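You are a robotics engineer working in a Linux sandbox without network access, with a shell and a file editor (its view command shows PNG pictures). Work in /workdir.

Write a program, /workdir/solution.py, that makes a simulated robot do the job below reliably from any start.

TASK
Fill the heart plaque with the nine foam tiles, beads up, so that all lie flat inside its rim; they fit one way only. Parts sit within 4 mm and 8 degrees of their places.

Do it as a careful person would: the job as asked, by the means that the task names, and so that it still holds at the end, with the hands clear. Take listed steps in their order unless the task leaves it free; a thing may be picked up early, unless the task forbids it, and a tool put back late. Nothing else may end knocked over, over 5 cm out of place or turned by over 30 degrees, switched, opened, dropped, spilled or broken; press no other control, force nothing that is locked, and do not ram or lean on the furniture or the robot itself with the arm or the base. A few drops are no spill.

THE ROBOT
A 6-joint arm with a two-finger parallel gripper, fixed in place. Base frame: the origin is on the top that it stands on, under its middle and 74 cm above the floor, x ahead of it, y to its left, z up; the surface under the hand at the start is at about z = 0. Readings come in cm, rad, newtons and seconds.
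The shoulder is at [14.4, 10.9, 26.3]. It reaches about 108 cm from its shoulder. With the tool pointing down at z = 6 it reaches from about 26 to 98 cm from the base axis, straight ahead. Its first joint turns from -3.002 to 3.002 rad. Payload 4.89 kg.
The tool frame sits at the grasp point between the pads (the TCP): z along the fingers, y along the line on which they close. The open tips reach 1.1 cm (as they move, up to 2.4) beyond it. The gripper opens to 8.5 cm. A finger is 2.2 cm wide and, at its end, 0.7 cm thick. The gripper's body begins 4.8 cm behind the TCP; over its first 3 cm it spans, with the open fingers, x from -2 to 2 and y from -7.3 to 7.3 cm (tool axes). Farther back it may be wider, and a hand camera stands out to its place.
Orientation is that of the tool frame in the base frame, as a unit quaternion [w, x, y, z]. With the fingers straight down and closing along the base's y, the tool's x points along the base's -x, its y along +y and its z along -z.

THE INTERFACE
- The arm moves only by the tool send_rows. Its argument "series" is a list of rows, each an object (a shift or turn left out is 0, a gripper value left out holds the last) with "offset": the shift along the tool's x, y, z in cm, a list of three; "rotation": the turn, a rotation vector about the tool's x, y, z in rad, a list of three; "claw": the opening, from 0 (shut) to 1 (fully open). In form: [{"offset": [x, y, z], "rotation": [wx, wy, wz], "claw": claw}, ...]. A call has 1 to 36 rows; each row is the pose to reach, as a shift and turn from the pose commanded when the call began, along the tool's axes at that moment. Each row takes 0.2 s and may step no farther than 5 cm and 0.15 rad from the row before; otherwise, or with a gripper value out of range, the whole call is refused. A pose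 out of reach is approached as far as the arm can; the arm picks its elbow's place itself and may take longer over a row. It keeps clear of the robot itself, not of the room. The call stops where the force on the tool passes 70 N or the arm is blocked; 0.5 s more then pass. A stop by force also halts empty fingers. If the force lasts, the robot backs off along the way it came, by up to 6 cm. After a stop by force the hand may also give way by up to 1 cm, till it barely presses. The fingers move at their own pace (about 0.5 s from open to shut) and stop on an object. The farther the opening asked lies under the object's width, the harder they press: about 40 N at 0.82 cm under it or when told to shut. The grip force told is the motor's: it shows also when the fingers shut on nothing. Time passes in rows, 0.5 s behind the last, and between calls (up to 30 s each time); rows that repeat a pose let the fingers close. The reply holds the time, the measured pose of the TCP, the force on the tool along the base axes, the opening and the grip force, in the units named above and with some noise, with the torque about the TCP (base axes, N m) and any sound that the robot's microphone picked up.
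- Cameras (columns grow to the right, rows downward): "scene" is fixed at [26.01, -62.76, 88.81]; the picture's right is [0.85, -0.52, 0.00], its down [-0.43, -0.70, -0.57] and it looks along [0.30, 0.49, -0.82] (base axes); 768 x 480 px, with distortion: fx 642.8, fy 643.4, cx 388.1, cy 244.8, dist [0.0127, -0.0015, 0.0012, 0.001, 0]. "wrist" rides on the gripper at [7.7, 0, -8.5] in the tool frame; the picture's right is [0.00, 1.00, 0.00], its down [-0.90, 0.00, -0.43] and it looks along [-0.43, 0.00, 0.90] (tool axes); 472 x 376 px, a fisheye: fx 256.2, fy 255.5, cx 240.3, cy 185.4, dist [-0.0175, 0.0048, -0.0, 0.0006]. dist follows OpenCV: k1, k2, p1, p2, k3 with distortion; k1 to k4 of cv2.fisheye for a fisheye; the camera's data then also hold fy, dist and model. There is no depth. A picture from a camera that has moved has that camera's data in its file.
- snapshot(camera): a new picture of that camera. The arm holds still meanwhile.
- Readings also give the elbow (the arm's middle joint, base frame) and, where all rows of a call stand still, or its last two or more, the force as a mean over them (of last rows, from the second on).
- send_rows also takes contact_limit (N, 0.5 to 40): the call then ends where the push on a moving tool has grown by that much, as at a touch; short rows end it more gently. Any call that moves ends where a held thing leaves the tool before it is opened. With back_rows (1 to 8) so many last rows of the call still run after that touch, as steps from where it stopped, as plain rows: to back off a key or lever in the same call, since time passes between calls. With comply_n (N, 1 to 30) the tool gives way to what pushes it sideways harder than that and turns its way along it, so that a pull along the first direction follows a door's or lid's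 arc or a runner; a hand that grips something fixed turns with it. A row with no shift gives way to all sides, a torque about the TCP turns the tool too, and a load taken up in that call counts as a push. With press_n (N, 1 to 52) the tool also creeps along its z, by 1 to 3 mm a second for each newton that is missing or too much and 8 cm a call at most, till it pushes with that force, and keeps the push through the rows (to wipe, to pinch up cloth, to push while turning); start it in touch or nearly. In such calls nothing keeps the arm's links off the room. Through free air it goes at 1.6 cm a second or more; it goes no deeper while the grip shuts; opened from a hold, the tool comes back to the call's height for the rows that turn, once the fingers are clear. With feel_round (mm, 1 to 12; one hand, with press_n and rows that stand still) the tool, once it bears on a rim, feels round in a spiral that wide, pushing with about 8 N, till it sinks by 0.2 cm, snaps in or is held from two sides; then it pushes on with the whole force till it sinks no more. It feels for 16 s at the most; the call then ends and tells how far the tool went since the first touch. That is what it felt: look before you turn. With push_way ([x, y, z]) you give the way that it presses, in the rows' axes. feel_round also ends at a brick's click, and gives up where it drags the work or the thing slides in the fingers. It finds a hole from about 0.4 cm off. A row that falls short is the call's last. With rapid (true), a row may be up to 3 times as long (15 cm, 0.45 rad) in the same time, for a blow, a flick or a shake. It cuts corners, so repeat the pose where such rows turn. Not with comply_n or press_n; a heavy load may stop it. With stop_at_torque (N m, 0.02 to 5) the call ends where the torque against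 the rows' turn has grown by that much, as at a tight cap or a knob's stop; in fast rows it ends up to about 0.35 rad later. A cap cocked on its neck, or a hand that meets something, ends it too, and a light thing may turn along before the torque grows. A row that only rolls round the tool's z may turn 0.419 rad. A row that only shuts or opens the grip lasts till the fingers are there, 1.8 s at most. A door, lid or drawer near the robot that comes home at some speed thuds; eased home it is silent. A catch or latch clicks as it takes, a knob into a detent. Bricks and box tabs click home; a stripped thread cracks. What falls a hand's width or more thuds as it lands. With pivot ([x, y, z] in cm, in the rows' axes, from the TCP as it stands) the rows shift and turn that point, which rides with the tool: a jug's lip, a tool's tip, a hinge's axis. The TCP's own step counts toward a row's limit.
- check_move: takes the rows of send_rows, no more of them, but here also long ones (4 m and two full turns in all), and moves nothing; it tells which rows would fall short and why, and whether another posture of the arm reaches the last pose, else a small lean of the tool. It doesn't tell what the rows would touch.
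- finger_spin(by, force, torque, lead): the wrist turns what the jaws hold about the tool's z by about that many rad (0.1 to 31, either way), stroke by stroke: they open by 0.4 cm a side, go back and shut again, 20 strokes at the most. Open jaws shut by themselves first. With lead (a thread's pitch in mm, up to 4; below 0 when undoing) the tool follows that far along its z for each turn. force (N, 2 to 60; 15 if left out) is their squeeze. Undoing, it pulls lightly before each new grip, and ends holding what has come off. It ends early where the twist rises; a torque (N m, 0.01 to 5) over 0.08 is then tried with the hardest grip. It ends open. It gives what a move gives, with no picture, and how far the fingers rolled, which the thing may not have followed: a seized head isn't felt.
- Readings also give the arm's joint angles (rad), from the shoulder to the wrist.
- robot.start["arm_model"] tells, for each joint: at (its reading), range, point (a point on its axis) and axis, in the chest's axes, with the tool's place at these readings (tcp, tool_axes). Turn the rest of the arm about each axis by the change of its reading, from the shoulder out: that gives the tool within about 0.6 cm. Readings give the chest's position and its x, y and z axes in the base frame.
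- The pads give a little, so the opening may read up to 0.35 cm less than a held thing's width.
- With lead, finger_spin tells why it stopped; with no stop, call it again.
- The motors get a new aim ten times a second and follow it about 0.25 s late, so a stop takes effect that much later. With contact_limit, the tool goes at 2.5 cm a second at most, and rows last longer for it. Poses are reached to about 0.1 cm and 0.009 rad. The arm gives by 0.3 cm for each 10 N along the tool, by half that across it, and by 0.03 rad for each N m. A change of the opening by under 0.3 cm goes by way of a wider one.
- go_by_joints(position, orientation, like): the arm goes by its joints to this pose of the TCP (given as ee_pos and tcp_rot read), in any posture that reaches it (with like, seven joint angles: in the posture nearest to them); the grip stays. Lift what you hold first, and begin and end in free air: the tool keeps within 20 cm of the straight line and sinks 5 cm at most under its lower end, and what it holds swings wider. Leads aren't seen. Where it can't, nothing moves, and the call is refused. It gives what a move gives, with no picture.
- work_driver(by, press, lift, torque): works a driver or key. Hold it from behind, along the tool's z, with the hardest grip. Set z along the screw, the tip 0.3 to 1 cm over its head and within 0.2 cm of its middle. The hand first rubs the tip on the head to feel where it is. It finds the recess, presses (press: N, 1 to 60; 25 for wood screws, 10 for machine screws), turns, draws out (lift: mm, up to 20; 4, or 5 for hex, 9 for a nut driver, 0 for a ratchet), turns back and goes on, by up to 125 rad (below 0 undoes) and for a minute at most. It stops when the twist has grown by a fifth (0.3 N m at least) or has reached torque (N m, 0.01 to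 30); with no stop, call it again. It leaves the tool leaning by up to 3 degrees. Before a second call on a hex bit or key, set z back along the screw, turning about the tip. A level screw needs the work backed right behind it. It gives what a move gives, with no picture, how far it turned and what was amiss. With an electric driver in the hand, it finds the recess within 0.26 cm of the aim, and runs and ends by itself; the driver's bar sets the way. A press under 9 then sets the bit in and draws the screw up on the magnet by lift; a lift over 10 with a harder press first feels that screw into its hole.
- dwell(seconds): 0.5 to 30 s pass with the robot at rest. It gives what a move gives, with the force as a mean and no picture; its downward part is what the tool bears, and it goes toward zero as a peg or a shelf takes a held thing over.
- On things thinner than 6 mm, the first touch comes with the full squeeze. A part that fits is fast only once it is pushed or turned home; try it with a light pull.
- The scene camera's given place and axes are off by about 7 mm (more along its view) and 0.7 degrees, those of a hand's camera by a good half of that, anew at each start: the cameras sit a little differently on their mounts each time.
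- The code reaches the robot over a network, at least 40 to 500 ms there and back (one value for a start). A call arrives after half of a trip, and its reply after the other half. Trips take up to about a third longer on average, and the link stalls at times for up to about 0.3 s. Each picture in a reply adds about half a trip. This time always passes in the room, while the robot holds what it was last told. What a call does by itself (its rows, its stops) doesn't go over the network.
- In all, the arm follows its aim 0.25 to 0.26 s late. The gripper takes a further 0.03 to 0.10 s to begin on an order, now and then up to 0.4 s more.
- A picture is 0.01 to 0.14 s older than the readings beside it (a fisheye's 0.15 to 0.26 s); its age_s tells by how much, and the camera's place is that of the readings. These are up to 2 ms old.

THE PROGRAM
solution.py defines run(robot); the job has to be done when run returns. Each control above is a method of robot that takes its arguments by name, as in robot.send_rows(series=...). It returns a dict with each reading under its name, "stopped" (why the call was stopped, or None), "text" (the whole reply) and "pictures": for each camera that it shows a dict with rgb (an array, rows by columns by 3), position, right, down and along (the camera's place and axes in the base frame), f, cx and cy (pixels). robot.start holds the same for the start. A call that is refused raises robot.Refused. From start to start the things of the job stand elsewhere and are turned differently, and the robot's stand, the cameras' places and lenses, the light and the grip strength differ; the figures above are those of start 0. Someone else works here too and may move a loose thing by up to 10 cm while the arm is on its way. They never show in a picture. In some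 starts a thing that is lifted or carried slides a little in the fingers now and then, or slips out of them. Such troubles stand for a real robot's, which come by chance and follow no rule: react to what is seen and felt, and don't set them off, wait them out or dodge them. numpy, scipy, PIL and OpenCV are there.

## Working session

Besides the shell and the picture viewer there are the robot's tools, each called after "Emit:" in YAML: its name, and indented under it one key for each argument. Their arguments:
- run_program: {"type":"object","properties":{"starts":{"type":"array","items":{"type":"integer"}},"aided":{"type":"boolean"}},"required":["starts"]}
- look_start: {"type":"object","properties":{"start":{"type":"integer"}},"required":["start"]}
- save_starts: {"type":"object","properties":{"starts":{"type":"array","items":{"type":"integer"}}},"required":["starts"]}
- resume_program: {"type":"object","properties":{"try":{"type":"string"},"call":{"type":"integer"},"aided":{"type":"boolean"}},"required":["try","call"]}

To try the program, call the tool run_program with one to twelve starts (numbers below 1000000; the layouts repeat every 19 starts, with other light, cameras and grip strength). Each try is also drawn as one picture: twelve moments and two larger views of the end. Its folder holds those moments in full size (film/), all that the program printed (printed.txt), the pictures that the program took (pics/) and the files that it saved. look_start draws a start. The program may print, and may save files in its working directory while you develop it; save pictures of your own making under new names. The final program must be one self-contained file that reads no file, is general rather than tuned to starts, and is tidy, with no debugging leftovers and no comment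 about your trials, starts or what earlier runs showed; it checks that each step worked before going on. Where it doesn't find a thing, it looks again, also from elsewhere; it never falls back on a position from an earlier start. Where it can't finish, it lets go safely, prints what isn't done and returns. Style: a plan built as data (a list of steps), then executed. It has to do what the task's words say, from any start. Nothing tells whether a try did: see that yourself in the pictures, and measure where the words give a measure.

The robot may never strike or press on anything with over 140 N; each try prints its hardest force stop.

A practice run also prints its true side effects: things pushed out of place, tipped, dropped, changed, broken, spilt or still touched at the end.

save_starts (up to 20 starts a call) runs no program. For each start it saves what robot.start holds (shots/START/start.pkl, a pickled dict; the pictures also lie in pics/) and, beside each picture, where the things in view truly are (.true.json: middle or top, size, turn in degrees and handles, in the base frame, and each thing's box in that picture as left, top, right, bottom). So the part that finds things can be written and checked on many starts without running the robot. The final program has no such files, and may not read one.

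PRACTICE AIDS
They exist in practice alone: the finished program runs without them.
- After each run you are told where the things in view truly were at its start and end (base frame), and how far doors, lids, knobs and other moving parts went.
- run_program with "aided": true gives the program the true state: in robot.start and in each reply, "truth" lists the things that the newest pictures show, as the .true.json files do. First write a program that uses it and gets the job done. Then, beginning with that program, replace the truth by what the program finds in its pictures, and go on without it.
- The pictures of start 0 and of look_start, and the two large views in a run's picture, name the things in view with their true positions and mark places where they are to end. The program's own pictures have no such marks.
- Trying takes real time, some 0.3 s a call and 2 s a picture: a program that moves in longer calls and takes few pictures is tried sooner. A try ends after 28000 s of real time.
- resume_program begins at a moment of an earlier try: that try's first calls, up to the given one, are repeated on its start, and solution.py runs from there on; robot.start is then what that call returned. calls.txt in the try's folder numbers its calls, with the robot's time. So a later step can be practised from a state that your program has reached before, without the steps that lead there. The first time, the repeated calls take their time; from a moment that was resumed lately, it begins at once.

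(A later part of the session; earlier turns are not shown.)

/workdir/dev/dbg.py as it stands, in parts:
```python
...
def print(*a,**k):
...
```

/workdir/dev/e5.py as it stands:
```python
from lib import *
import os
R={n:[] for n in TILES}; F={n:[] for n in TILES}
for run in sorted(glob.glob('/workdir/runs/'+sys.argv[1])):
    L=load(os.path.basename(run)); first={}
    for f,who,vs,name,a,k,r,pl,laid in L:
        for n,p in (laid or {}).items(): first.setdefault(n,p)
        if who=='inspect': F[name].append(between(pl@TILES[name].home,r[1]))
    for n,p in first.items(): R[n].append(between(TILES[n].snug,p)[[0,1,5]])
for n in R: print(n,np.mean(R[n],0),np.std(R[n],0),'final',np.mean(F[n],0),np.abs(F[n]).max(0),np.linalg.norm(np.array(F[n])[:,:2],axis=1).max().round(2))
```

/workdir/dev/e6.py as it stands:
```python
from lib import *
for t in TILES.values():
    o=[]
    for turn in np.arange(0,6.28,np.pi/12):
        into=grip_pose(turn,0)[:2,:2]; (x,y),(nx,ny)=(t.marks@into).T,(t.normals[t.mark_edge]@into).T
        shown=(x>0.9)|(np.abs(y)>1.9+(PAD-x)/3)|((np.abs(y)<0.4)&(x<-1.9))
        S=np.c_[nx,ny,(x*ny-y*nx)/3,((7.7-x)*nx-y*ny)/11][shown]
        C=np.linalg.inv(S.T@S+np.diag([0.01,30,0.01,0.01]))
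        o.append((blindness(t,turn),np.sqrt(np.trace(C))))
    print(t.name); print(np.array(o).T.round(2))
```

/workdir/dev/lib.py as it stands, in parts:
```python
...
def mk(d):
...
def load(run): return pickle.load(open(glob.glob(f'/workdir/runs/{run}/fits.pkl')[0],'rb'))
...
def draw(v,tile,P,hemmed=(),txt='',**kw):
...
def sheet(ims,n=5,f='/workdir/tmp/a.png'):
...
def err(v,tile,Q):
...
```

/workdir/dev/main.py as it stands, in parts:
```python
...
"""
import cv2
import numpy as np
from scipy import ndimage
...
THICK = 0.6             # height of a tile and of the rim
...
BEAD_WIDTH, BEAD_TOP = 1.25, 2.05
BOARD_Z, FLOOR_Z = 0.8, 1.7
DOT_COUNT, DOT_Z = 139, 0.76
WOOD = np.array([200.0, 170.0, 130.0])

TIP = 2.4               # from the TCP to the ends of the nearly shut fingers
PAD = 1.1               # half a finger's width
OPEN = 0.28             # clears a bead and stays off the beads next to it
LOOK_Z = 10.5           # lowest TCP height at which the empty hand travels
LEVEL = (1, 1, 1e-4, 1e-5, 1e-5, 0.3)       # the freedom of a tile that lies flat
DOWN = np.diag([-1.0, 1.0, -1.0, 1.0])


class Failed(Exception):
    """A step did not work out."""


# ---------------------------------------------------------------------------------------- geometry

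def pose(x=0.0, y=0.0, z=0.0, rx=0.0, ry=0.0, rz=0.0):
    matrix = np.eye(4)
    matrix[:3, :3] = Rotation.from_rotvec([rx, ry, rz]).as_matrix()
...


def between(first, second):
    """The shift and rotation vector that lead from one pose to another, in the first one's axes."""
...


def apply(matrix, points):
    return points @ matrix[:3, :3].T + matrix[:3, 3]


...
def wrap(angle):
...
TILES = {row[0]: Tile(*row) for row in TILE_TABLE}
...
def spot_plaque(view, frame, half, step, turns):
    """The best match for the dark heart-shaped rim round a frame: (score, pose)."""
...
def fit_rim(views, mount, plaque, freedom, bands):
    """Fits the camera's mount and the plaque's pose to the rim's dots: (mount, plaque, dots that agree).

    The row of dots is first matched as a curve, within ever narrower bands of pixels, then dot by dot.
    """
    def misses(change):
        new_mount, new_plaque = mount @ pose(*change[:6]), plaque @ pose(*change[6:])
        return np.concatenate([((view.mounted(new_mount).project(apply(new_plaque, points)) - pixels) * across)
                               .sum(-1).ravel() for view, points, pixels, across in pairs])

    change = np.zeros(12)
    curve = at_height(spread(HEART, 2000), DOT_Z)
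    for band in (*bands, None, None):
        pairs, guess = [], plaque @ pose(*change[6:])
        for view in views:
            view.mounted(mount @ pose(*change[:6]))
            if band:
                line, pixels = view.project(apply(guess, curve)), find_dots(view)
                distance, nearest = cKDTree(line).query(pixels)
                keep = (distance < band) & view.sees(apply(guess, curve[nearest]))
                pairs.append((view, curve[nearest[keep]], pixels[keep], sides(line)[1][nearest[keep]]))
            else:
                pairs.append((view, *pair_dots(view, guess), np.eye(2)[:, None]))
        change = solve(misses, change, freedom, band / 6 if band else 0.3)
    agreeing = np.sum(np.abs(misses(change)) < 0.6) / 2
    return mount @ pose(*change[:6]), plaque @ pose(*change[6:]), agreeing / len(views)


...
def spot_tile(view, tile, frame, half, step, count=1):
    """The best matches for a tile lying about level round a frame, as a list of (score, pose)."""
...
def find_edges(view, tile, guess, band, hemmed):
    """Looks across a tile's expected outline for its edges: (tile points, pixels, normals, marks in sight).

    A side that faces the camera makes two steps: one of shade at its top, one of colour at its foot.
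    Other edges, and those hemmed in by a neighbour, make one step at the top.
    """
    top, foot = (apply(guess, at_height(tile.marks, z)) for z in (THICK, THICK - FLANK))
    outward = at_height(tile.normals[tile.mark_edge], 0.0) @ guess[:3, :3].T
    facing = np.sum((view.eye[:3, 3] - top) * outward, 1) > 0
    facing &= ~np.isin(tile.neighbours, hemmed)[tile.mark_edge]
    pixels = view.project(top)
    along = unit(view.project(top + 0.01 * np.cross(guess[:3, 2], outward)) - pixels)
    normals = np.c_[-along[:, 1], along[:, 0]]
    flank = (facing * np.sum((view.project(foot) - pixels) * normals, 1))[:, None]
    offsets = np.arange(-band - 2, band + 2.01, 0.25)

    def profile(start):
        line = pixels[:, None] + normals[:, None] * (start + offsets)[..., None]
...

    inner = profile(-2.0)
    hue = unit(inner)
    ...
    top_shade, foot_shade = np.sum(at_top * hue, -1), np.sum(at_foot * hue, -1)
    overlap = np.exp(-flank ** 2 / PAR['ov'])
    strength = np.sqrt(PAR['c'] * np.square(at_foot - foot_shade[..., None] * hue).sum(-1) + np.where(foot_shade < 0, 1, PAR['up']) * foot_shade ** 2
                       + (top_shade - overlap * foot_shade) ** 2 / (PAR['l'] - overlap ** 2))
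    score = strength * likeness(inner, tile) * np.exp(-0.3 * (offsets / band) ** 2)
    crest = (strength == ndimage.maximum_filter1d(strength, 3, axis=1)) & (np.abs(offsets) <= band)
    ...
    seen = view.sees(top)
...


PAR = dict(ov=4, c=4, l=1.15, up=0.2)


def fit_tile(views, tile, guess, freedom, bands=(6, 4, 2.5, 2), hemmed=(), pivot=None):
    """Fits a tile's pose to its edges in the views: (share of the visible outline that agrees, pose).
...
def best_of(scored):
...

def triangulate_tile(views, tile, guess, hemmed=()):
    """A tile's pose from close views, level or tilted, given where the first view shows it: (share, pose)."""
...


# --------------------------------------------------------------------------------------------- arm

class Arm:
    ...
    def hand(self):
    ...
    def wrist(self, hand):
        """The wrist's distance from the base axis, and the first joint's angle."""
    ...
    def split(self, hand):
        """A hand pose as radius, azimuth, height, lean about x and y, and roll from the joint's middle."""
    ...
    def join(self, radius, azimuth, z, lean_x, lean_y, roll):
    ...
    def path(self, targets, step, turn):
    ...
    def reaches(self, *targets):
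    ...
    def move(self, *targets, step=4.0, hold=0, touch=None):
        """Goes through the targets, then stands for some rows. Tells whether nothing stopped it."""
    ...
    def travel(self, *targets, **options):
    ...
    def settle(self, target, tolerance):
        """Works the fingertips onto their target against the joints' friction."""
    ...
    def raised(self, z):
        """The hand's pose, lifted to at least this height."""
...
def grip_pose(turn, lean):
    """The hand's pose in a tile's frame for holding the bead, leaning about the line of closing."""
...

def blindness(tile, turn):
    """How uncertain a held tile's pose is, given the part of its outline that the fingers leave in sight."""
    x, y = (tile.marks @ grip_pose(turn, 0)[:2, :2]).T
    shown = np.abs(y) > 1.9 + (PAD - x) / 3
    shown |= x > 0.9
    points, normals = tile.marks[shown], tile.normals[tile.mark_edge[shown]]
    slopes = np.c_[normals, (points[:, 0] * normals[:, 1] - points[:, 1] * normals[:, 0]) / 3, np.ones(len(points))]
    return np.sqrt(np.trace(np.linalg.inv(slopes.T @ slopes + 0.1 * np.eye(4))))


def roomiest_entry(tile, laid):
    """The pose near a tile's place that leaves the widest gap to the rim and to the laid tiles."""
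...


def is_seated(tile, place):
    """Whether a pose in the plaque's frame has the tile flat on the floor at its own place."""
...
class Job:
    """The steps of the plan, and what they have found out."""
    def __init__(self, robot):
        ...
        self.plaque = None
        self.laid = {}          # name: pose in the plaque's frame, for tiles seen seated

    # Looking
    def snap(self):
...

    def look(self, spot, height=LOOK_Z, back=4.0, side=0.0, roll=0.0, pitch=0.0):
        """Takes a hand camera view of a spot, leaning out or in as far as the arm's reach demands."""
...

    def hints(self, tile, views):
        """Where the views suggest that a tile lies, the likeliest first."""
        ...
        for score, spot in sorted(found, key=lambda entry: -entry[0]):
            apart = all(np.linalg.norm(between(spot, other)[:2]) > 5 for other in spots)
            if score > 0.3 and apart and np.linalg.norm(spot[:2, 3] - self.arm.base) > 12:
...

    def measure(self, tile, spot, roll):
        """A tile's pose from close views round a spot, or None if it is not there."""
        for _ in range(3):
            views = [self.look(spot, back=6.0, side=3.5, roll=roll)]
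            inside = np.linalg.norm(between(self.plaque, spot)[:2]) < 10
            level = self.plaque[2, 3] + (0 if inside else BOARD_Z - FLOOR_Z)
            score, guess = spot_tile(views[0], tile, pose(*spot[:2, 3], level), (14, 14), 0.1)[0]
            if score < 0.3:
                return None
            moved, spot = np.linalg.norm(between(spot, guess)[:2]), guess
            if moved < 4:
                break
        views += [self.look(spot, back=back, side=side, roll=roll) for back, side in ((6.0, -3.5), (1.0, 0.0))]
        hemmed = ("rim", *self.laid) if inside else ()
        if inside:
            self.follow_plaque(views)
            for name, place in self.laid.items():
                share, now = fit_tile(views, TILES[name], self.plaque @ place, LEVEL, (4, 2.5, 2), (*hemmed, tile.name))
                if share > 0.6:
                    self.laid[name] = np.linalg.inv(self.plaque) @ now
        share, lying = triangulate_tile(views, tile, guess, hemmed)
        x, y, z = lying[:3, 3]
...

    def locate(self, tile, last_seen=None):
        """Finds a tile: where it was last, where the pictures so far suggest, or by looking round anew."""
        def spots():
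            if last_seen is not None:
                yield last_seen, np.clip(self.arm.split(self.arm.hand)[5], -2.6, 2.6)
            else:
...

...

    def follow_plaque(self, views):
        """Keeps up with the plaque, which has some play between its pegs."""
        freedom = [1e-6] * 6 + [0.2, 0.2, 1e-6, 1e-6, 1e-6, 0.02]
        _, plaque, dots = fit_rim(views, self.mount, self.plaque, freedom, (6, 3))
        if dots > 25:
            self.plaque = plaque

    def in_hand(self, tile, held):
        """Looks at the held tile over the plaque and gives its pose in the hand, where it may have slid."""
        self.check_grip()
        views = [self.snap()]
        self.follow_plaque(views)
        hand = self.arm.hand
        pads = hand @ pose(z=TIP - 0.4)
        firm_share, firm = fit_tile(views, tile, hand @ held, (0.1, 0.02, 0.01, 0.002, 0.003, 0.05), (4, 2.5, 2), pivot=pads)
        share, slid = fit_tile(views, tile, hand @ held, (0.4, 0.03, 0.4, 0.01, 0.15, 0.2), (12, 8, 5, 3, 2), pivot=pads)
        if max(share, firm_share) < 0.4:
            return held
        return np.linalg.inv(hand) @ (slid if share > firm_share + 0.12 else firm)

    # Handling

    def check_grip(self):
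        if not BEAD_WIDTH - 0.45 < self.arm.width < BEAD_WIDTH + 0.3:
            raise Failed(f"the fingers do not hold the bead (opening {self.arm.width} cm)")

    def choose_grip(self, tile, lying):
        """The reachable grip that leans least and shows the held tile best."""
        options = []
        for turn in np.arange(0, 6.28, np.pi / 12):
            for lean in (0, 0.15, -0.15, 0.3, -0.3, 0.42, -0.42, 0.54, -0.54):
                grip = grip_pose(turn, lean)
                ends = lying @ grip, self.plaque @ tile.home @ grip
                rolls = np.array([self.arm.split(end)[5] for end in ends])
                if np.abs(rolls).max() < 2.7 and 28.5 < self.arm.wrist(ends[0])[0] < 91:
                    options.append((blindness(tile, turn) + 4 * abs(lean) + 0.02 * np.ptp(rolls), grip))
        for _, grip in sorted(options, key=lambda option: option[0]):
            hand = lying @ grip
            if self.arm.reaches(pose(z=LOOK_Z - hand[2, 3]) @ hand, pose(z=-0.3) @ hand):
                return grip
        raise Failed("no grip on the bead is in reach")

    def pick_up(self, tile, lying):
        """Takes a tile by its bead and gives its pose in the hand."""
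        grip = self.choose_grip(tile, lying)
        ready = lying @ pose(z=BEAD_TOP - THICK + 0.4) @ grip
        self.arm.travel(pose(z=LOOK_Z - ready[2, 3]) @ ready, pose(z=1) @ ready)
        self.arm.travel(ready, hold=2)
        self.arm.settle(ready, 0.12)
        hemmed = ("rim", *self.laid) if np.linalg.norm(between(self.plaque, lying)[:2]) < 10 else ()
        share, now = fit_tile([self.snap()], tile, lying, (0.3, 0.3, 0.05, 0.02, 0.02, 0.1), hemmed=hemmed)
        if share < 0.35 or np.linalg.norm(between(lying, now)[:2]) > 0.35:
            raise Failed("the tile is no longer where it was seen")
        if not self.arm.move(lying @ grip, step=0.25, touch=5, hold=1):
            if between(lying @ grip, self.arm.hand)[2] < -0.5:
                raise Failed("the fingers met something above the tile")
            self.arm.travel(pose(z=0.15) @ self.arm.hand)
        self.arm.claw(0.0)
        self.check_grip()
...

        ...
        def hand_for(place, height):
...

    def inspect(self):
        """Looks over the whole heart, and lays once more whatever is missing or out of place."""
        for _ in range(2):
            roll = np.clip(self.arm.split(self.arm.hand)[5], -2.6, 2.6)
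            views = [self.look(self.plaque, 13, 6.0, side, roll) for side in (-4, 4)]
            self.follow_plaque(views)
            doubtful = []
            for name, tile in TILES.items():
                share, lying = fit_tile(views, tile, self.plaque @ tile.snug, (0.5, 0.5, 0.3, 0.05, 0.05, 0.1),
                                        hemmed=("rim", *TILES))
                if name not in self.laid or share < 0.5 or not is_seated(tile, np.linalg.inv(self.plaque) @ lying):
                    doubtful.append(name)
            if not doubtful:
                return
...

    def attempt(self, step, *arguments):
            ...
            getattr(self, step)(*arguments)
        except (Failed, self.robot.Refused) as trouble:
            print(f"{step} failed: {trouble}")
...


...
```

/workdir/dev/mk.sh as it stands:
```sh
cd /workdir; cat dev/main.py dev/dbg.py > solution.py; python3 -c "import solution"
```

```bash
cd /workdir/dev && cat e3.py; cat > e7.py <<'E'
from lib import *
import os
ims=[]
for run in sorted(glob.glob('/workdir/runs/'+sys.argv[1])):
    run=os.path.basename(run); L=load(run)
    for f,who,vs,name,a,k,r,pl,laid in L:
        if f=='triangulate_tile' and name=='white':
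            V=[mk(v) for v in vs]; t=TILES[name]
            print(run,V[0].n,round(r[0],2),err(V[0],t,r[1]), (V[0].hand[:3,:3].T@r[1][:3,2])[:2], V[0].truth['white']['tilt'] if 'white' in V[0].truth else None)
            if len(ims)<12 and not a[1]: ims+=[draw(v,t,r[1],a[1],run,h=60,k=3.4,gain=False) for v in V]
sheet(ims,3)
E
python3 e7.py '009*'
```

```text
from lib import *
import old1
def data(runs):
    A=[];H=[]
    for run in runs:
        L=load(run); held=None; seen=set()
        for f,who,vs,name,a,k,r,pl,laid in L:
            if f=='triangulate_tile' and r[0]>0.55: A.append(([mk(v) for v in vs],TILES[name],r[1],a[1]))
            if who=='pick_up': held=None; cnt=0
            if who=='in_hand' and vs[0]['n'] not in seen:
                seen.add(vs[0]['n']); v=mk(vs[0]); cnt+=1
                if held is None: held=np.linalg.inv(v.hand)@a[0]
                if cnt<=2: H.append((v,TILES[name],held))
    return A,H
def ev(A,H,show=False):
    out=[]
    for vs,t,P,hem in A:
        s,Q=fit_tile(vs,t,P,(1,1,1,.2,.2,.3),(4,2.5,2),hem); out.append(np.r_[bool(hem),s,err(vs[-1],t,Q)])
    out=np.array(out); o=[]
    for v,t,held in H:
        s,Q=fit_tile([v],t,v.hand@held,(.3,.02,.01,.002,.003,.1),(6,4,2.5,2),pivot=v.hand@pose(z=2)); h=np.linalg.inv(v.hand)@Q
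        s2,Q2=fit_tile([v],t,v.hand@held,(.3,.02,.3,.002,.1,.1),(6,4,2.5,2),pivot=v.hand@pose(z=2)); h2=np.linalg.inv(v.hand)@Q2
        o.append(np.r_[s,(h-held)[:2,3],between(held,h)[5],s2,(h2-held)[[0,2],3],(held[:3,:3]@between(held,h2)[3:])[1:]])
        if show: print(t.name,v.n,o[-1],err(v,t,Q))
    o=np.array(o)
    for k in (0,1): print('   ',np.nanmean(out[out[:,0]==k,1:],0),np.nanstd(out[out[:,0]==k,1:],0))
    print('   ',o.mean(0),o.std(0))
if __name__=='__main__':
    A,H=data(['008_start19']); ev(A,H,True)
    for k,v in (('c',4),('c',20),('l',1.5),('up',1),('ov',8)):
        old=PAR[k]; PAR[k]=v; print(k,v); ev(A,H); PAR[k]=old
    for f in (0.5,0.58): main.FLANK=f; print(f); ev(A,H)
009_start1 373 0.93 [-0.012 -0.06  -0.149  0.784  5.075] [-0.034 -0.083] 0
009_start1 404 0.97 [ 0.028 -0.004 -0.063 -0.382  0.667] [-0.016  0.008] 0
009_start13 383 0.95 [-0.009 -0.107 -0.215  0.563  5.497] [-0.042 -0.087] 0
009_start13 420 0.96 [ 0.014  0.005 -0.111 -0.158  0.907] [0.021 0.   ] 0
009_start15 367 0.94 [ 0.016 -0.091 -0.216 -0.044  4.22 ] [-0.048 -0.063] 0
009_start15 397 0.98 [ 0.013 -0.013 -0.091  0.526  0.264] [ 0.001 -0.003] 0
009_start16 362 0.9 [-0.022  0.009 -0.128  0.114  3.677] [-0.042  0.041] 0
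009_start16 390 0.94 [ 0.046 -0.023 -0.098  0.216  0.233] [0.006 0.004] 0
009_start2 333 0.95 [-0.107  0.006 -0.228  0.488  5.193] [-0.09   0.013] 0
009_start2 362 0.97 [-0.057  0.002  0.011  0.16   0.488] [-0.003  0.008] 0
009_start3 360 0.95 [-0.013  0.033 -0.102  0.135  5.368] [-0.085  0.058] 0
009_start3 395 0.99 [-0.041  0.029  0.007 -0.007  0.158] [ 0.002 -0.   ] 0
009_start5 341 0.92 [-0.064 -0.049 -0.094  1.176  5.255] [-0.146 -0.241] 11
009_start5 382 0.93 [ 0.027 -0.025 -0.024 -0.337  0.032] [0.004 0.002] 0
009_start8 376 0.93 [ 0.019 -0.071 -0.117  0.027  0.776] [-0.005 -0.253] 14
009_start8 406 0.97 [-0.058 -0.04  -0.099 -0.173  1.054] [-0.018  0.01 ] 0
```

View /workdir/tmp/a.png

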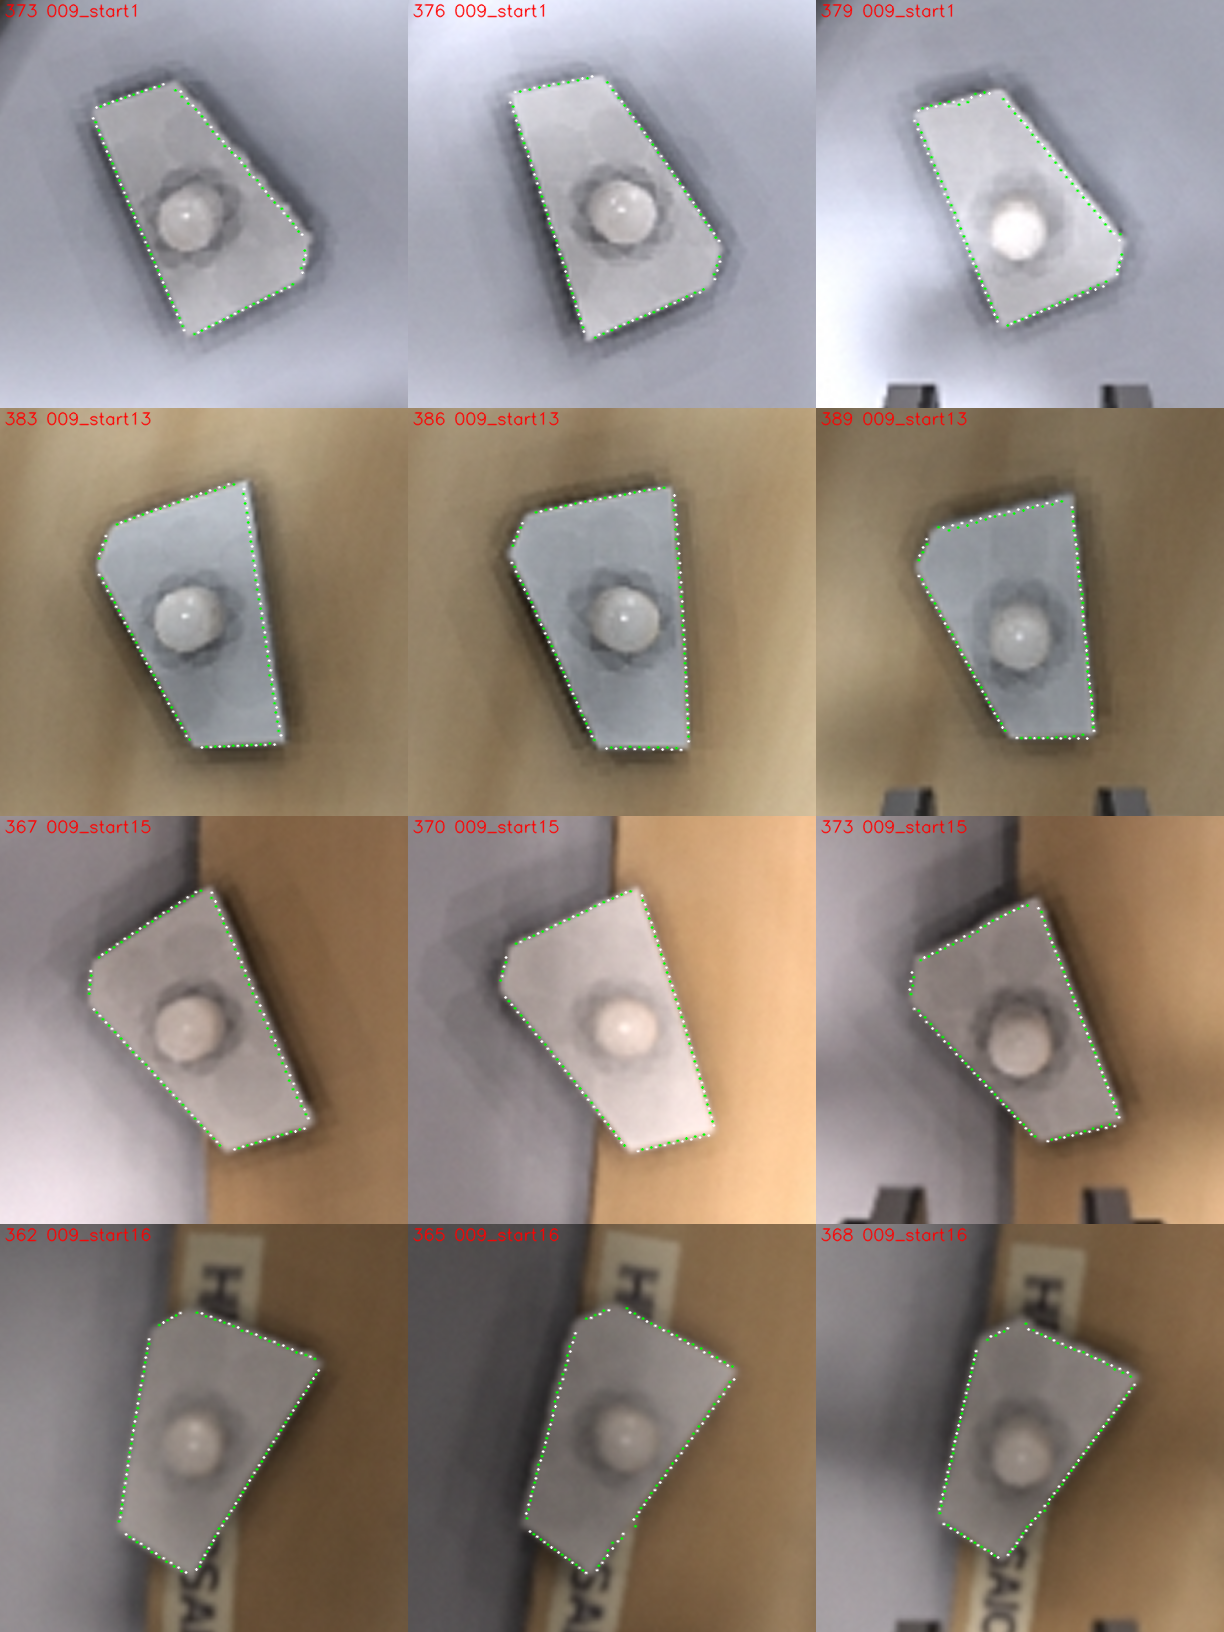

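```bash
cd /workdir/dev && cat > e8.py <<'E'
from lib import *
import os
A=[]
for run in sorted(glob.glob('/workdir/runs/009*')):
    run=os.path.basename(run); L=load(run); last=None
    for f,who,vs,name,a,k,r,pl,laid in L:
        if f=='triangulate_tile' and not a[1] and r[0]>0.55: last=[[mk(v) for v in vs],TILES[name],r[1],None]; A.append(last)
        if who=='pick_up' and r[0]>0.5 and last and last[1].name==name: last[3]=mk(vs[0]); last=None
A=[a for a in A if a[3] is not None]
def ev(extra=False):
    o=[]
    for vs,t,P,v4 in A:
        s,Q=fit_tile(vs+[v4]*extra,t,P,(1,1,1,.2,.2,.3),(4,2.5,2)); e=err(vs[0],t,Q)
        flat=vs[0].truth[t.name]['tilt']==0
        o.append(np.r_[t.pale,s,e,(vs[0].hand[:3,:3].T@Q[:3,2])[:2] if flat else [np.nan]*2])
    o=np.array(o)
    for k in (0,1): print('  ',k,np.nanmean(o[o[:,0]==k,1:],0),np.nanstd(o[o[:,0]==k,1:],0))
ev(); print('extra'); ev(True)
for f in (0.3,0.55): main.FLANK=f; print(f); ev()
main.FLANK=0.43
for k,v in (('c',2),('c',10),('l',2),('l',5),('up',0.02)):
    old=PAR[k]; PAR[k]=v; print(k,v); ev(); PAR[k]=old
E
python3 e8.py
```

```text
   0 [ 0.952  0.004 -0.015 -0.024  0.035  0.928  0.004  0.001] [0.022 0.035 0.033 0.047 0.307 0.729 0.023 0.02 ]
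   1 [ 0.934 -0.024 -0.042 -0.156  0.399  4.395 -0.057 -0.02 ] [0.016 0.039 0.048 0.052 0.393 1.452 0.022 0.059]
extra
   0 [ 0.946  0.005 -0.011 -0.04   0.029  0.527  0.004  0.003] [0.021 0.032 0.028 0.034 0.302 0.451 0.02  0.014]
   1 [ 0.91  -0.02  -0.041 -0.15   0.288  3.936 -0.054 -0.027] [0.014 0.042 0.052 0.082 0.274 2.341 0.037 0.06 ]
0.3
   0 [ 0.949  0.01  -0.016 -0.003  0.033  1.009  0.013  0.002] [0.025 0.034 0.035 0.052 0.314 0.918 0.023 0.019]
   1 [ 0.941 -0.011 -0.033 -0.117  0.298  2.738 -0.036 -0.013] [0.019 0.031 0.036 0.041 0.29  0.981 0.012 0.036]
0.55
   0 [ 0.952 -0.002 -0.014 -0.045  0.04   1.157 -0.004  0.001] [0.021 0.035 0.033 0.048 0.317 0.731 0.026 0.021]
   1 [ 0.922 -0.037 -0.051 -0.197  0.548  6.216 -0.077 -0.027] [0.019 0.051 0.064 0.064 0.558 1.998 0.031 0.086]
c 2
   0 [ 0.953  0.005 -0.016 -0.035  0.036  0.907  0.003  0.002] [0.023 0.035 0.033 0.046 0.313 0.74  0.024 0.018]
   1 [ 0.933 -0.025 -0.042 -0.157  0.4    4.424 -0.057 -0.02 ] [0.016 0.039 0.048 0.052 0.397 1.433 0.022 0.06 ]
c 10
   0 [ 0.939  0.001 -0.013 -0.01   0.024  1.069  0.003  0.001] [0.03  0.035 0.033 0.051 0.327 0.845 0.024 0.023]
   1 [ 0.936 -0.023 -0.041 -0.156  0.407  4.318 -0.056 -0.021] [0.014 0.039 0.048 0.053 0.392 1.52  0.022 0.059]
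l 2
   0 [ 0.947 -0.002 -0.016 -0.043  0.048  1.101 -0.003  0.001] [0.026 0.035 0.035 0.063 0.311 0.905 0.026 0.02 ]
   1 [ 0.933 -0.026 -0.043 -0.167  0.472  4.204 -0.054 -0.017] [0.02  0.036 0.048 0.058 0.386 1.012 0.02  0.052]
l 5
   0 [ 0.946 -0.004 -0.016 -0.051  0.045  1.152 -0.006  0.002] [0.024 0.036 0.034 0.068 0.311 1.043 0.028 0.019]
   1 [ 0.935 -0.025 -0.042 -0.164  0.473  4.065 -0.052 -0.016] [0.019 0.036 0.047 0.061 0.393 0.975 0.02  0.049]
up 0.02
   0 [ 0.952  0.004 -0.015 -0.024  0.035  0.932  0.004  0.001] [0.023 0.035 0.033 0.047 0.308 0.73  0.023 0.02 ]
   1 [ 0.934 -0.024 -0.042 -0.156  0.399  4.395 -0.057 -0.02 ] [0.016 0.039 0.048 0.052 0.394 1.452 0.022 0.059]
```

```bash
cd /workdir/dev && sed -i '/^ev(); print/,$d' e8.py && cat >> e8.py <<'E'
A=[a for a in A if a[1].pale]+A[:1]
for f in (0,0.1,0.15,0.2): main.FLANK=f; print(f); ev(); ev(True)
E
python3 e8.py | grep -v '^   0'
```

```text
0
   1 [ 0.952  0.021 -0.016 -0.017  0.091  0.522  0.008  0.001] [0.027 0.029 0.024 0.032 0.332 0.406 0.006 0.006]
   1 [ 0.944  0.02  -0.017 -0.03   0.162  0.462  0.004 -0.   ] [0.025 0.028 0.024 0.026 0.3   0.152 0.007 0.007]
0.1
   1 [ 0.953  0.013 -0.021 -0.05   0.157  0.502 -0.003 -0.001] [0.027 0.029 0.025 0.036 0.269 0.324 0.005 0.006]
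   1 [ 0.935  0.018 -0.022 -0.087  0.181  1.402 -0.006 -0.005] [0.027 0.03  0.036 0.03  0.335 0.617 0.019 0.026]
0.15
   1 [ 0.952  0.008 -0.026 -0.07   0.198  1.003 -0.011 -0.005] [0.025 0.03  0.027 0.038 0.255 0.568 0.006 0.012]
   1 [ 0.927  0.015 -0.025 -0.11   0.191  1.892 -0.011 -0.008] [0.031 0.031 0.042 0.035 0.358 0.899 0.026 0.034]
0.2
   1 [ 0.948  0.002 -0.03  -0.088  0.234  1.63  -0.02  -0.009] [0.022 0.031 0.03  0.04  0.264 0.715 0.008 0.021]
   1 [ 0.925  0.004 -0.035 -0.11   0.273  2.352 -0.02  -0.02 ] [0.029 0.034 0.04  0.058 0.305 0.826 0.027 0.033]
```

```bash
cd /workdir/dev && cp main.py old2.py && python3 - <<'E'
import re
s=open('main.py').read()
def rep(a,b):
    global s
    assert s.count(a)==1,(s.count(a),a)
    s=s.replace(a,b)
def between_(a,b,new):
    global s
    i=s.index(a); j=s.index(b,i)
    s=s[:i]+new+s[j:]

rep('''WOOD = np.array([200.0, 170.0, 130.0])
''','''WOOD = np.array([200.0, 170.0, 130.0])
WALL_Y = 36.5                       # the wall behind the board, in the plaque's frame
SHELF = np.array([25.5, 20, 4.6])   # the inner upper corner of the shelves on either side
''')
rep('''LEVEL = (1, 1, 1e-4, 1e-5, 1e-5, 0.3)       # the freedom of a tile that lies flat
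DOWN = np.diag([-1.0, 1.0, -1.0, 1.0])
''','''DOWN = np.diag([-1.0, 1.0, -1.0, 1.0])
HULL = np.array([(x, side * y, z) for side in (-1, 1) for x, y, z in      # camera, knuckles and wrist
                 ((10.5, 2, -8.5), (2, 6.5, -3), (-2, 6.5, -3), (5, 5, -25), (-5, 5, -25))])

# How far a fit may move a tile, along and about three axes.
LOOSE = (1, 1, 1, 0.2, 0.2, 0.3)
LEVEL = (1, 1, 1e-4, 1e-5, 1e-5, 0.3)
HELD_FIRM = (0.1, 0.02, 0.01, 0.002, 0.003, 0.05)
HELD_SLID = (0.4, 0.03, 0.4, 0.002, 0.003, 0.2)
HELD_TIPPED = (0.4, 0.03, 0.4, 0.01, 0.15, 0.2)
''')
rep('''    Other edges, and those hemmed in by a neighbour, make one step at the top.
''','''    Other edges, those hemmed in by a neighbour and those of the pale tile make one step at the top.
''')
rep('''    facing &= ~np.isin(tile.neighbours, hemmed)[tile.mark_edge]
''','''    facing &= ~(np.isin(tile.neighbours, hemmed)[tile.mark_edge] | tile.pale)
''')
between_("    overlap = np.exp(-flank","    score = strength *",'''    overlap = np.exp(-flank ** 2 / 4)
    strength = np.sqrt(3 * np.square(at_foot - foot_shade[..., None] * hue).sum(-1)
                       + np.where(foot_shade < 0, 1, 0.2) * foot_shade ** 2
                       + (top_shade - overlap * foot_shade) ** 2 / (1.15 - overlap ** 2))
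''')
rep('''PAR = dict(ov=4, c=4, l=1.15, up=0.2)


''','')
between_("def triangulate_tile","# --------------------------------------------------------------------------------------------- arm",'''def triangulate_tile(views, tile, guesses, hemmed):
    """A tile's pose from close views, level or tilted, given where the first one may show it: (share, pose)."""
    best = (0.0, guesses[0])
    for rise, tilt, guess in product((0, -0.8, 0.9), ((0, 0), (0.3, 0), (-0.3, 0), (0, 0.3), (0, -0.3)), guesses):
        sight = guess[:3, 3] - views[0].eye[:3, 3]
        start = pose(*(sight / sight[2] * rise)) @ guess @ pose(0, 0, 0, *tilt)
        best = best_of([best, fit_tile(views, tile, start, LOOSE, (8, 6, 4, 2.5), hemmed)])
        if best[0] > 0.85:
            break
    return fit_tile(views, tile, best[1], LOOSE, (2.5, 2, 2), hemmed)


''')
rep('''import cv2
import numpy''','''from itertools import product

import cv2
import numpy''')
between_("def blindness","def roomiest_entry",'''def blindness(tile, turn):
    """How uncertain a held tile's pose is, given the part of its outline that the fingers leave in sight."""
    into_hand = grip_pose(turn, 0)[:2, :2]
    (x, y), (out_x, out_y) = (tile.marks @ into_hand).T, (tile.normals[tile.mark_edge] @ into_hand).T
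    shown = (x > 0.9) | (np.abs(y) > 1.9 + (PAD - x) / 3) | ((np.abs(y) < 0.4) & (x < -1.9))
    slopes = np.c_[out_x, out_y, (x * out_y - y * out_x) / 3, ((7.7 - x) * out_x - y * out_y) / 11][shown]
    return np.sqrt(np.trace(np.linalg.inv(slopes.T @ slopes + np.diag([0.01, 30, 0.01, 0.01]))))


''')
open('main.py','w').write(s)
E
python3 e6.py | awk 'NR%3!=2' | cut -c1-200
```

```text
green
 [0.61 0.6  0.61 0.66 0.84 0.81 0.82 0.79 0.87 0.78 0.73 0.65 0.62 0.61 0.63 0.72 0.77 0.84 0.86 0.84 0.73 0.71 0.65 0.65]]
yellow
 [0.77 0.77 0.78 0.74 0.93 0.93 0.97 0.68 0.64 0.61 0.6  0.64 0.64 0.66 0.73 0.77 0.8  0.82 0.79 0.69 0.67 0.64 0.65 0.66]]
pink
 [0.8  0.84 0.92 0.92 0.97 0.85 0.78 0.71 0.74 0.8  0.77 0.74 0.77 0.82 0.87 0.82 0.82 0.84 0.85 0.76 0.76 0.83 0.87 0.82]]
blue
 [1.67 1.16 1.1  1.3  1.07 1.07 0.99 1.08 0.85 0.76 0.75 0.82 1.12 0.99 1.05 1.04 1.25 1.03 1.03 1.   0.81 0.76 0.75 0.87]]
red
 [0.71 0.73 0.69 0.72 0.86 0.93 0.99 0.93 0.84 0.9  0.88 0.85 0.88 0.73 0.74 0.77 0.76 0.81 1.05 0.92 0.8  0.81 0.76 0.72]]
orange
 [0.75 0.75 0.75 0.71 0.71 0.76 0.76 0.92 0.93 0.98 1.05 0.8  0.84 0.87 1.02 0.79 0.75 0.73 0.78 0.84 0.85 0.84 0.91 0.82]]
purple
 [0.97 1.09 0.92 0.86 0.86 0.91 1.02 0.85 0.87 0.96 0.95 0.86 0.88 0.88 0.95 0.87 0.96 0.92 0.94 0.92 0.88 1.04 1.   1.  ]]
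teal
 [1.05 0.97 1.01 1.01 1.14 1.13 1.13 1.23 1.02 1.03 1.08 1.04 1.06 1.22 1.55 2.09 1.86 1.27 1.14 1.04 1.4  1.37 2.35 2.07]]
white
 [0.99 1.04 1.1  0.98 0.99 1.07 1.01 0.95 0.88 0.85 0.79 0.85 1.05 1.39 1.34 0.99 0.99 1.08 1.2  1.76 1.04 0.87 0.89 0.94]]
```

```bash
cd /workdir/dev && python3 e5.py '009*'; grep -h "^spot_tile ('white', \[([0-9.]*, \[[^]]*\])\])" ../runs/009*/debug.txt | cut -c1-60 | awk '{print $3}' | tr '\n' ' '; echo; grep -h "^spot_tile ('[a-z]*', \[([0-9.]*, \[[^]]*\])\])" ../runs/009*/debug.txt | awk '{print $3,$2}' | sort | head -20 | tr '\n' ' '; echo; grep -h roomiest ../runs/009_start{1,2,3}/debug.txt | cut -c16-30 | paste - - - - - - - - -
```

```text
green [ 0.01  -0.002  0.001] [0.022 0.028 0.006] final [ 0.037  0.063  0.035 -0.003  0.003  0.003] [0.071 0.134 0.11  0.03  0.018 0.016] 0.14
yellow [-0.003 -0.016  0.006] [0.052 0.107 0.004] final [ 0.091  0.044 -0.013  0.049  0.015  0.012] [0.17  0.082 0.097 0.111 0.045 0.021] 0.19
pink [ 0.014  0.029 -0.001] [0.064 0.038 0.009] final [ 0.129  0.101  0.064  0.002  0.009 -0.001] [0.191 0.137 0.109 0.029 0.043 0.014] 0.22
blue [ 0.029 -0.004  0.002] [0.051 0.043 0.005] final [0.001 0.058 0.067 0.001 0.023 0.002] [0.077 0.083 0.119 0.023 0.043 0.014] 0.11
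red [-0.021 -0.003  0.009] [0.027 0.02  0.006] final [-0.087  0.045  0.056 -0.022 -0.009  0.003] [0.129 0.112 0.116 0.07  0.049 0.017] 0.14
orange [ 0.029  0.027 -0.002] [0.041 0.036 0.006] final [-0.06   0.094  0.045  0.032  0.003 -0.01 ] [0.105 0.118 0.124 0.062 0.033 0.019] 0.16
purple [-0.024  0.012  0.002] [0.059 0.036 0.004] final [-0.113  0.145  0.076  0.005 -0.018  0.001] [0.171 0.2   0.201 0.101 0.067 0.012] 0.23
teal [-0.021  0.087  0.001] [0.019 0.04  0.006] final [-0.162  0.102 -0.056 -0.053  0.039  0.002] [0.242 0.16  0.194 0.105 0.109 0.014] 0.27
white [ 0.    -0.025  0.001] [0.048 0.072 0.005] final [ 0.014  0.012  0.075 -0.011 -0.012  0.002] [0.098 0.144 0.132 0.025 0.028 0.01 ] 0.14
[(0.89, [(0.91, [(0.85, [(0.92, [(0.89, [(0.92, [(0.88, [(0.95, [(0.92, [(0.9, [(0.88, [(0.91, [(0.87, [(0.9, [(0.9, [(0.89, 
[(0.34, ('red', [(0.53, ('pink', [(0.79, ('purple', [(0.8, ('green', [(0.8, ('red', [(0.81, ('orange', [(0.81, ('orange', [(0.81, ('teal', [(0.82, ('blue', [(0.82, ('green', [(0.82, ('orange', [(0.82, ('orange', [(0.82, ('purple', [(0.82, ('teal', [(0.82, ('teal', [(0.82, ('teal', [(0.82, ('teal', [(0.82, ('yellow', [(0.83, ('blue', [(0.83, ('blue', 
[-0.41 -0.14  0	[-0.41 -0.14  0	[-0.26 -0.55  0	[-0.46 -0.26  0	[ 0.33 -0.22  0	[ 0.03 -0.26  0	[ 0.5  -0.39  0	[ 0.02 -0.02  0	[ 0.48 -0.26  0
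[0.   0.15 0.  	[-0.41 -0.14  0	[-0.28 -0.57  0	[-0.46 -0.26  0	[ 0.33 -0.22  0	[ 0.05 -0.38  0	[ 0.5  -0.41  0	[ 0.04 -0.06  0	[ 0.48 -0.24  0
[0.   0.13 0.  	[-0.41 -0.14  0	[-0.3  -0.55  0	[-0.44 -0.26  0	[ 0.33 -0.22  0	[ 0.05 -0.3   0	[ 0.46 -0.33  0	[ 0.04 -0.04  0	[ 0.5 -0.3  0. 
[0.   0.15 0.  								
```

```bash
cd /workdir/dev && python3 - <<'E'
s=open('main.py').read()
def rep(a,b):
    global s
    assert s.count(a)==1,(s.count(a),a)
    s=s.replace(a,b)
def between_(a,b,new):
    global s
    i=s.index(a); j=s.index(b,i)
    s=s[:i]+new+s[j:]

between_("def triangulate_tile","# --------------------------------------------------------------------------------------------- arm",'''def triangulate_tile(views, tile, guesses, hemmed, grounds):
    """A tile's pose from close views, given where the first one may show it: (share, pose).

    The tile may lie tilted. It counts as flat on one of the ground heights where that fits about as well.
    """
    best = (0.0, guesses[0])
    for rise, tilt, guess in product((0, -0.8, 0.9, 1.8), TILTS, guesses):
        sight = guess[:3, 3] - views[0].eye[:3, 3]
        start = pose(*(sight / sight[2] * rise)) @ guess @ pose(0, 0, 0, *tilt)
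        best = best_of([best, fit_tile(views, tile, start, LOOSE, (8, 6, 4, 2.5), hemmed)])
        if best[0] > 0.85:
            break
    share, lying = fit_tile(views, tile, best[1], LOOSE, (2.5, 2, 2), hemmed)
    x, y, z = lying[:3, 3]
    ground = min(grounds, key=lambda height: abs(height - z))
    flat = pose(x, y, ground, rz=np.arctan2(lying[1, 0], lying[0, 0]))
    flat_share, flat = fit_tile(views, tile, flat, LEVEL, (4, 2.5, 2), hemmed)
    return share, flat if flat_share > share - 0.12 and abs(z - ground) < 0.25 else lying


''')
rep('''HELD_TIPPED = (0.4, 0.03, 0.4, 0.01, 0.15, 0.2)
''','''HELD_TIPPED = (0.4, 0.03, 0.4, 0.01, 0.15, 0.2)
TILTS = ((0, 0), (0.3, 0), (-0.3, 0), (0, 0.3), (0, -0.3))
''')
between_("    def look(self","    def hints",'''    def room(self, hand):
        """How far the hand's bulk stays from the wall, the shelves and the beads in the plaque."""
        x, y, z = apply(np.linalg.inv(self.plaque) @ hand, HULL).T
        shelves = np.max([SHELF[0] - np.abs(x), SHELF[1] - y, z - SHELF[2]], axis=0)
        return WALL_Y - y.max(), shelves.min(), z.min() - BEAD_TOP

    def roll(self):
        return np.clip(self.arm.split(self.arm.hand)[5], -2.6, 2.6)

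    def grounds(self):
        """The heights of the table, the board and the plaque's floor."""
        return self.plaque[2, 3] - FLOOR_Z + np.array([0, BOARD_Z, FLOOR_Z])

    def surroundings(self, spot):
        """What may hem in a tile that lies at a spot."""
        return ("rim", *self.laid) if distance(self.plaque, spot) < 10 else ()

    def look(self, spot, height=LOOK_Z, back=4.0, side=0.0, roll=0.0, pitch=0.0):
        """Takes a hand camera view of a spot, leaning out or in as far as the arm's reach demands."""
        radius, azimuth = self.arm.split(spot @ DOWN)[:2]
        for lean in (0, 0.15, -0.15, 0.3, -0.3, 0.45, 0.6):
            over = self.arm.join(radius, azimuth, 0, -lean * np.sin(azimuth), lean * np.cos(azimuth), roll)
            hand = over @ pose(-back, side, -height, ry=pitch)
            hand[2, 3] = height
            if self.plaque is not None:
                hand[:3, 3] -= self.plaque[:3, 1] * max(2 - self.room(hand)[0], 0)
            way = [self.arm.raised(LOOK_Z), hand] if self.arm.hand[2, 3] < LOOK_Z - 1 else [hand]
            if self.arm.wrist(hand)[0] > 28 and self.arm.reaches(*way):
                self.arm.travel(*way, hold=3)
                return self.snap()
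        raise Failed("a place to look from is out of reach")

''')
rep('''def apply(matrix, points):''','''def distance(first, second):
    """How far apart two poses are, seen from above."""
    return np.linalg.norm(first[:2, 3] - second[:2, 3])


def apply(matrix, points):''')
rep('''                distance, nearest = cKDTree(line).query(pixels)
                keep = (distance < band)''','''                off_line, nearest = cKDTree(line).query(pixels)
                keep = (off_line < band)''')
rep("all(np.linalg.norm(between(spot, other)[:2]) > 5 for other in spots)","all(distance(spot, other) > 5 for other in spots)")
between_("    def measure(self","    def locate",'''    def measure(self, tile, spot, roll):
        """A tile's pose from close views round a spot, or None if it is not there."""
        for _ in range(3):
            views = [self.look(spot, back=6.0, side=3.5, roll=roll)]
            level = pose(*spot[:2, 3], self.grounds()[2 if self.surroundings(spot) else 1])
            score, spot = max(spot_tile(views[0], tile, level, (14, 14), 0.1, 3),
                              key=lambda entry: entry[0] - 0.015 * distance(level, entry[1]))
            if score < 0.25:
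                return None
            if distance(level, spot) < 4:
                break
        views += [self.look(spot, back=back, side=side, roll=roll) for back, side in ((6.0, -3.5), (1.0, 0.0))]
        guesses, hemmed = [spot], self.surroundings(spot)
        if hemmed:
            self.follow_plaque(views)
            self.follow_tiles(views, (*hemmed, tile.name))
            guesses.append(self.plaque @ tile.snug)
        share, lying = triangulate_tile(views, tile, guesses, hemmed, self.grounds())
        return lying if share > 0.6 else None

''')
rep("yield last_seen, np.clip(self.arm.split(self.arm.hand)[5], -2.6, 2.6)","yield last_seen, self.roll()")
between_("    def follow_plaque","    # Handling",'''    def follow_plaque(self, views):
        """Keeps up with the plaque, which has some play between its pegs, or finds it anew."""
        freedom = [1e-6] * 6 + [0.2, 0.2, 1e-6, 1e-6, 1e-6, 0.02]
        _, plaque, dots = fit_rim(views, self.mount, self.plaque, freedom, (6, 3))
        if dots <= 25:
            guess = spot_plaque(views[0], self.plaque, 22, 0.15, np.arange(-0.6, 0.6, 0.03))[1]
            _, plaque, dots = fit_rim(views, self.mount, guess, freedom, (12, 6, 3))
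        if dots > 25:
            self.plaque = plaque

    def follow_tiles(self, views, hemmed):
        """Keeps up with the laid tiles, which their neighbours nudge."""
        for name, place in self.laid.items():
            share, now = fit_tile(views, TILES[name], self.plaque @ place, LEVEL, (4, 2.5, 2), hemmed)
            if share > 0.6:
                self.laid[name] = np.linalg.inv(self.plaque) @ now

    def in_hand(self, tile, held, jolted=False):
        """Looks at the held tile over the plaque and gives its pose in the hand, where it may have slid."""
        self.check_grip()
        views = [self.snap()]
        self.follow_plaque(views)
        hand = self.arm.hand
        pads = hand @ pose(z=TIP - 0.4)
        share, now = fit_tile(views, tile, hand @ held, HELD_FIRM, (4, 2.5, 2), pivot=pads)
        if jolted or share < 0.75 or distance(hand @ held, now) > 0.12:
            for freedom, sag in ((HELD_SLID, 0), (HELD_SLID, 0.5), (HELD_TIPPED, 0)):
                rival = fit_tile(views, tile, hand @ pose(z=sag) @ held, freedom, (12, 8, 5, 3, 2), pivot=pads)
                if rival[0] > share + 0.08:
                    share, now = rival
        return np.linalg.inv(hand) @ now if share > 0.4 else held

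''')
between_("    def choose_grip","        if not self.arm.move(lying @ grip",'''    def choose_grip(self, tile, lying):
        """The grip, in reach and with room, that leans least, shows the held tile best and is yet untried."""
        options = []
        for turn in np.arange(0, 6.28, np.pi / 12):
            cost = blindness(tile, turn) + 0.2 * sum(abs(wrap(turn - old)) < 0.4 for old in self.turns[tile.name])
            for lean in (0, 0.15, -0.15, 0.3, -0.3, 0.42, -0.42, 0.54, -0.54):
                grip = grip_pose(turn, lean)
                ends = lying @ grip, self.plaque @ tile.home @ grip
                rolls = np.array([self.arm.split(end)[5] for end in ends])
                if np.abs(rolls).max() < 2.7 and 28.5 < self.arm.wrist(ends[0])[0] < 91:
                    options.append((cost + 4 * abs(lean) + 0.02 * np.ptp(rolls), turn, grip, *ends))
        for _, turn, grip, taking, laying in sorted(options, key=lambda option: option[0]):
            above = pose(z=LOOK_Z - taking[2, 3]) @ taking
            way = self.arm.path([above, taking, pose(z=3) @ taking, pose(z=3) @ laying], 4, 0.3)
            if all(min(self.room(hand)) > 0.5 for hand in way[1:]) and self.arm.reaches(above, pose(z=-0.3) @ taking):
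                self.turns[tile.name].append(turn)
                return grip
        raise Failed("no grip on the bead is in reach")

    def pick_up(self, tile, lying):
        """Takes a tile by its bead and gives its pose in the hand."""
        grip = self.choose_grip(tile, lying)
        ready = lying @ pose(z=BEAD_TOP - THICK + 0.4) @ grip
        self.arm.travel(pose(z=LOOK_Z - ready[2, 3]) @ ready, hold=1)
        if not self.arm.move(ready, step=0.5, touch=8, hold=2):
            raise Failed("the hand met something on its way down")
        self.arm.settle(ready, 0.12)
        share, now = fit_tile([self.snap()], tile, lying, (0.3, 0.3, 0.05, 0.02, 0.02, 0.1),
                              hemmed=self.surroundings(lying))
        if share < 0.35 or distance(lying, now) > 0.35:
            raise Failed("the tile is no longer where it was seen")
''')
rep('''        for _ in range(3):
            self.arm.move(hand_for(entry, THICK + 0.9), step=0.4, touch=5, hold=3)
            held = self.in_hand(tile, held)
''','''        for jolted in (False, True, True):
            self.arm.move(hand_for(entry, THICK + 0.9), step=0.4, touch=5, hold=3)
            held = self.in_hand(tile, held, jolted)
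''')
rep('''        self.laid = {}          # name: pose in the plaque's frame, for tiles seen seated
''','''        self.laid = {}                                  # poses in the plaque's frame of the tiles seen seated
        self.turns = {name: [] for name in TILES}       # turns of the grips tried on each tile
''')
between_("    def inspect","            if not doubtful:",'''    def inspect(self):
        """Looks over the whole heart, and lays once more whatever is missing or out of place."""
        for _ in range(2):
            views = [self.look(self.plaque, 12, back, side, self.roll()) for back, side in ((6, -4), (6, 4), (2, 0))]
            self.follow_plaque(views)
            doubtful = []
            for name, tile in TILES.items():
                share, lying = triangulate_tile(views, tile, [self.plaque @ tile.snug], ("rim", *TILES), self.grounds())
                if name not in self.laid or share < 0.6 or not is_seated(tile, np.linalg.inv(self.plaque) @ lying):
                    doubtful.append(name)
''')
rep("except (Failed, self.robot.Refused) as trouble:","except (Failed, self.robot.Refused, ValueError) as trouble:")
open('main.py','w').write(s)
E
sh mk.sh; awk 'length>120{print FILENAME":"FNR": "length}' main.py
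cat > e9.py <<'E'
from lib import *
import os,types
O=[]
for run in sorted(glob.glob('/workdir/runs/'+sys.argv[1])):
    run=os.path.basename(run); L=load(run); seen=set(); held=None
    for f,who,vs,name,a,k,r,pl,laid in L:
        if who=='pick_up': held=None; cnt=0
        if who=='in_hand' and vs[0]['n'] not in seen:
            seen.add(vs[0]['n']); v=mk(vs[0]); cnt+=1
            if held is None: held=np.linalg.inv(v.hand)@a[0]
            J=types.SimpleNamespace(check_grip=lambda:0,snap=lambda:v,follow_plaque=lambda v:0,arm=v)
            held=Job.in_hand(J,TILES[name],held,cnt>2); e=err(v,TILES[name],v.hand@held); O.append(e)
            if np.any(np.abs(e)>[.13,.13,.16,1.5,2.5]): print(run,v.n,name,e)
print(np.nanmean(O,0),np.nanstd(O,0))
E
python3 e9.py '009*'
```

```text
009_start1 58 green [ 0.007  0.062 -0.162  0.253 -0.832]
009_start5 356 white [-0.009  0.037 -0.118 -0.141 -6.464]
009_start5 358 white [ 0.394 -0.125 -0.18  -0.099 -7.383]
009_start5 365 white [ 0.368 -0.052 -0.268 -0.683 -6.852]
009_start5 372 white [ 0.387 -0.105 -0.208 -0.878 -6.533]
009_start8 394 white [ 0.338  0.071 -0.185  0.144 -0.824]
[ 0.001 -0.004 -0.035  0.028 -0.71 ] [0.073 0.037 0.056 0.52  1.124]
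```

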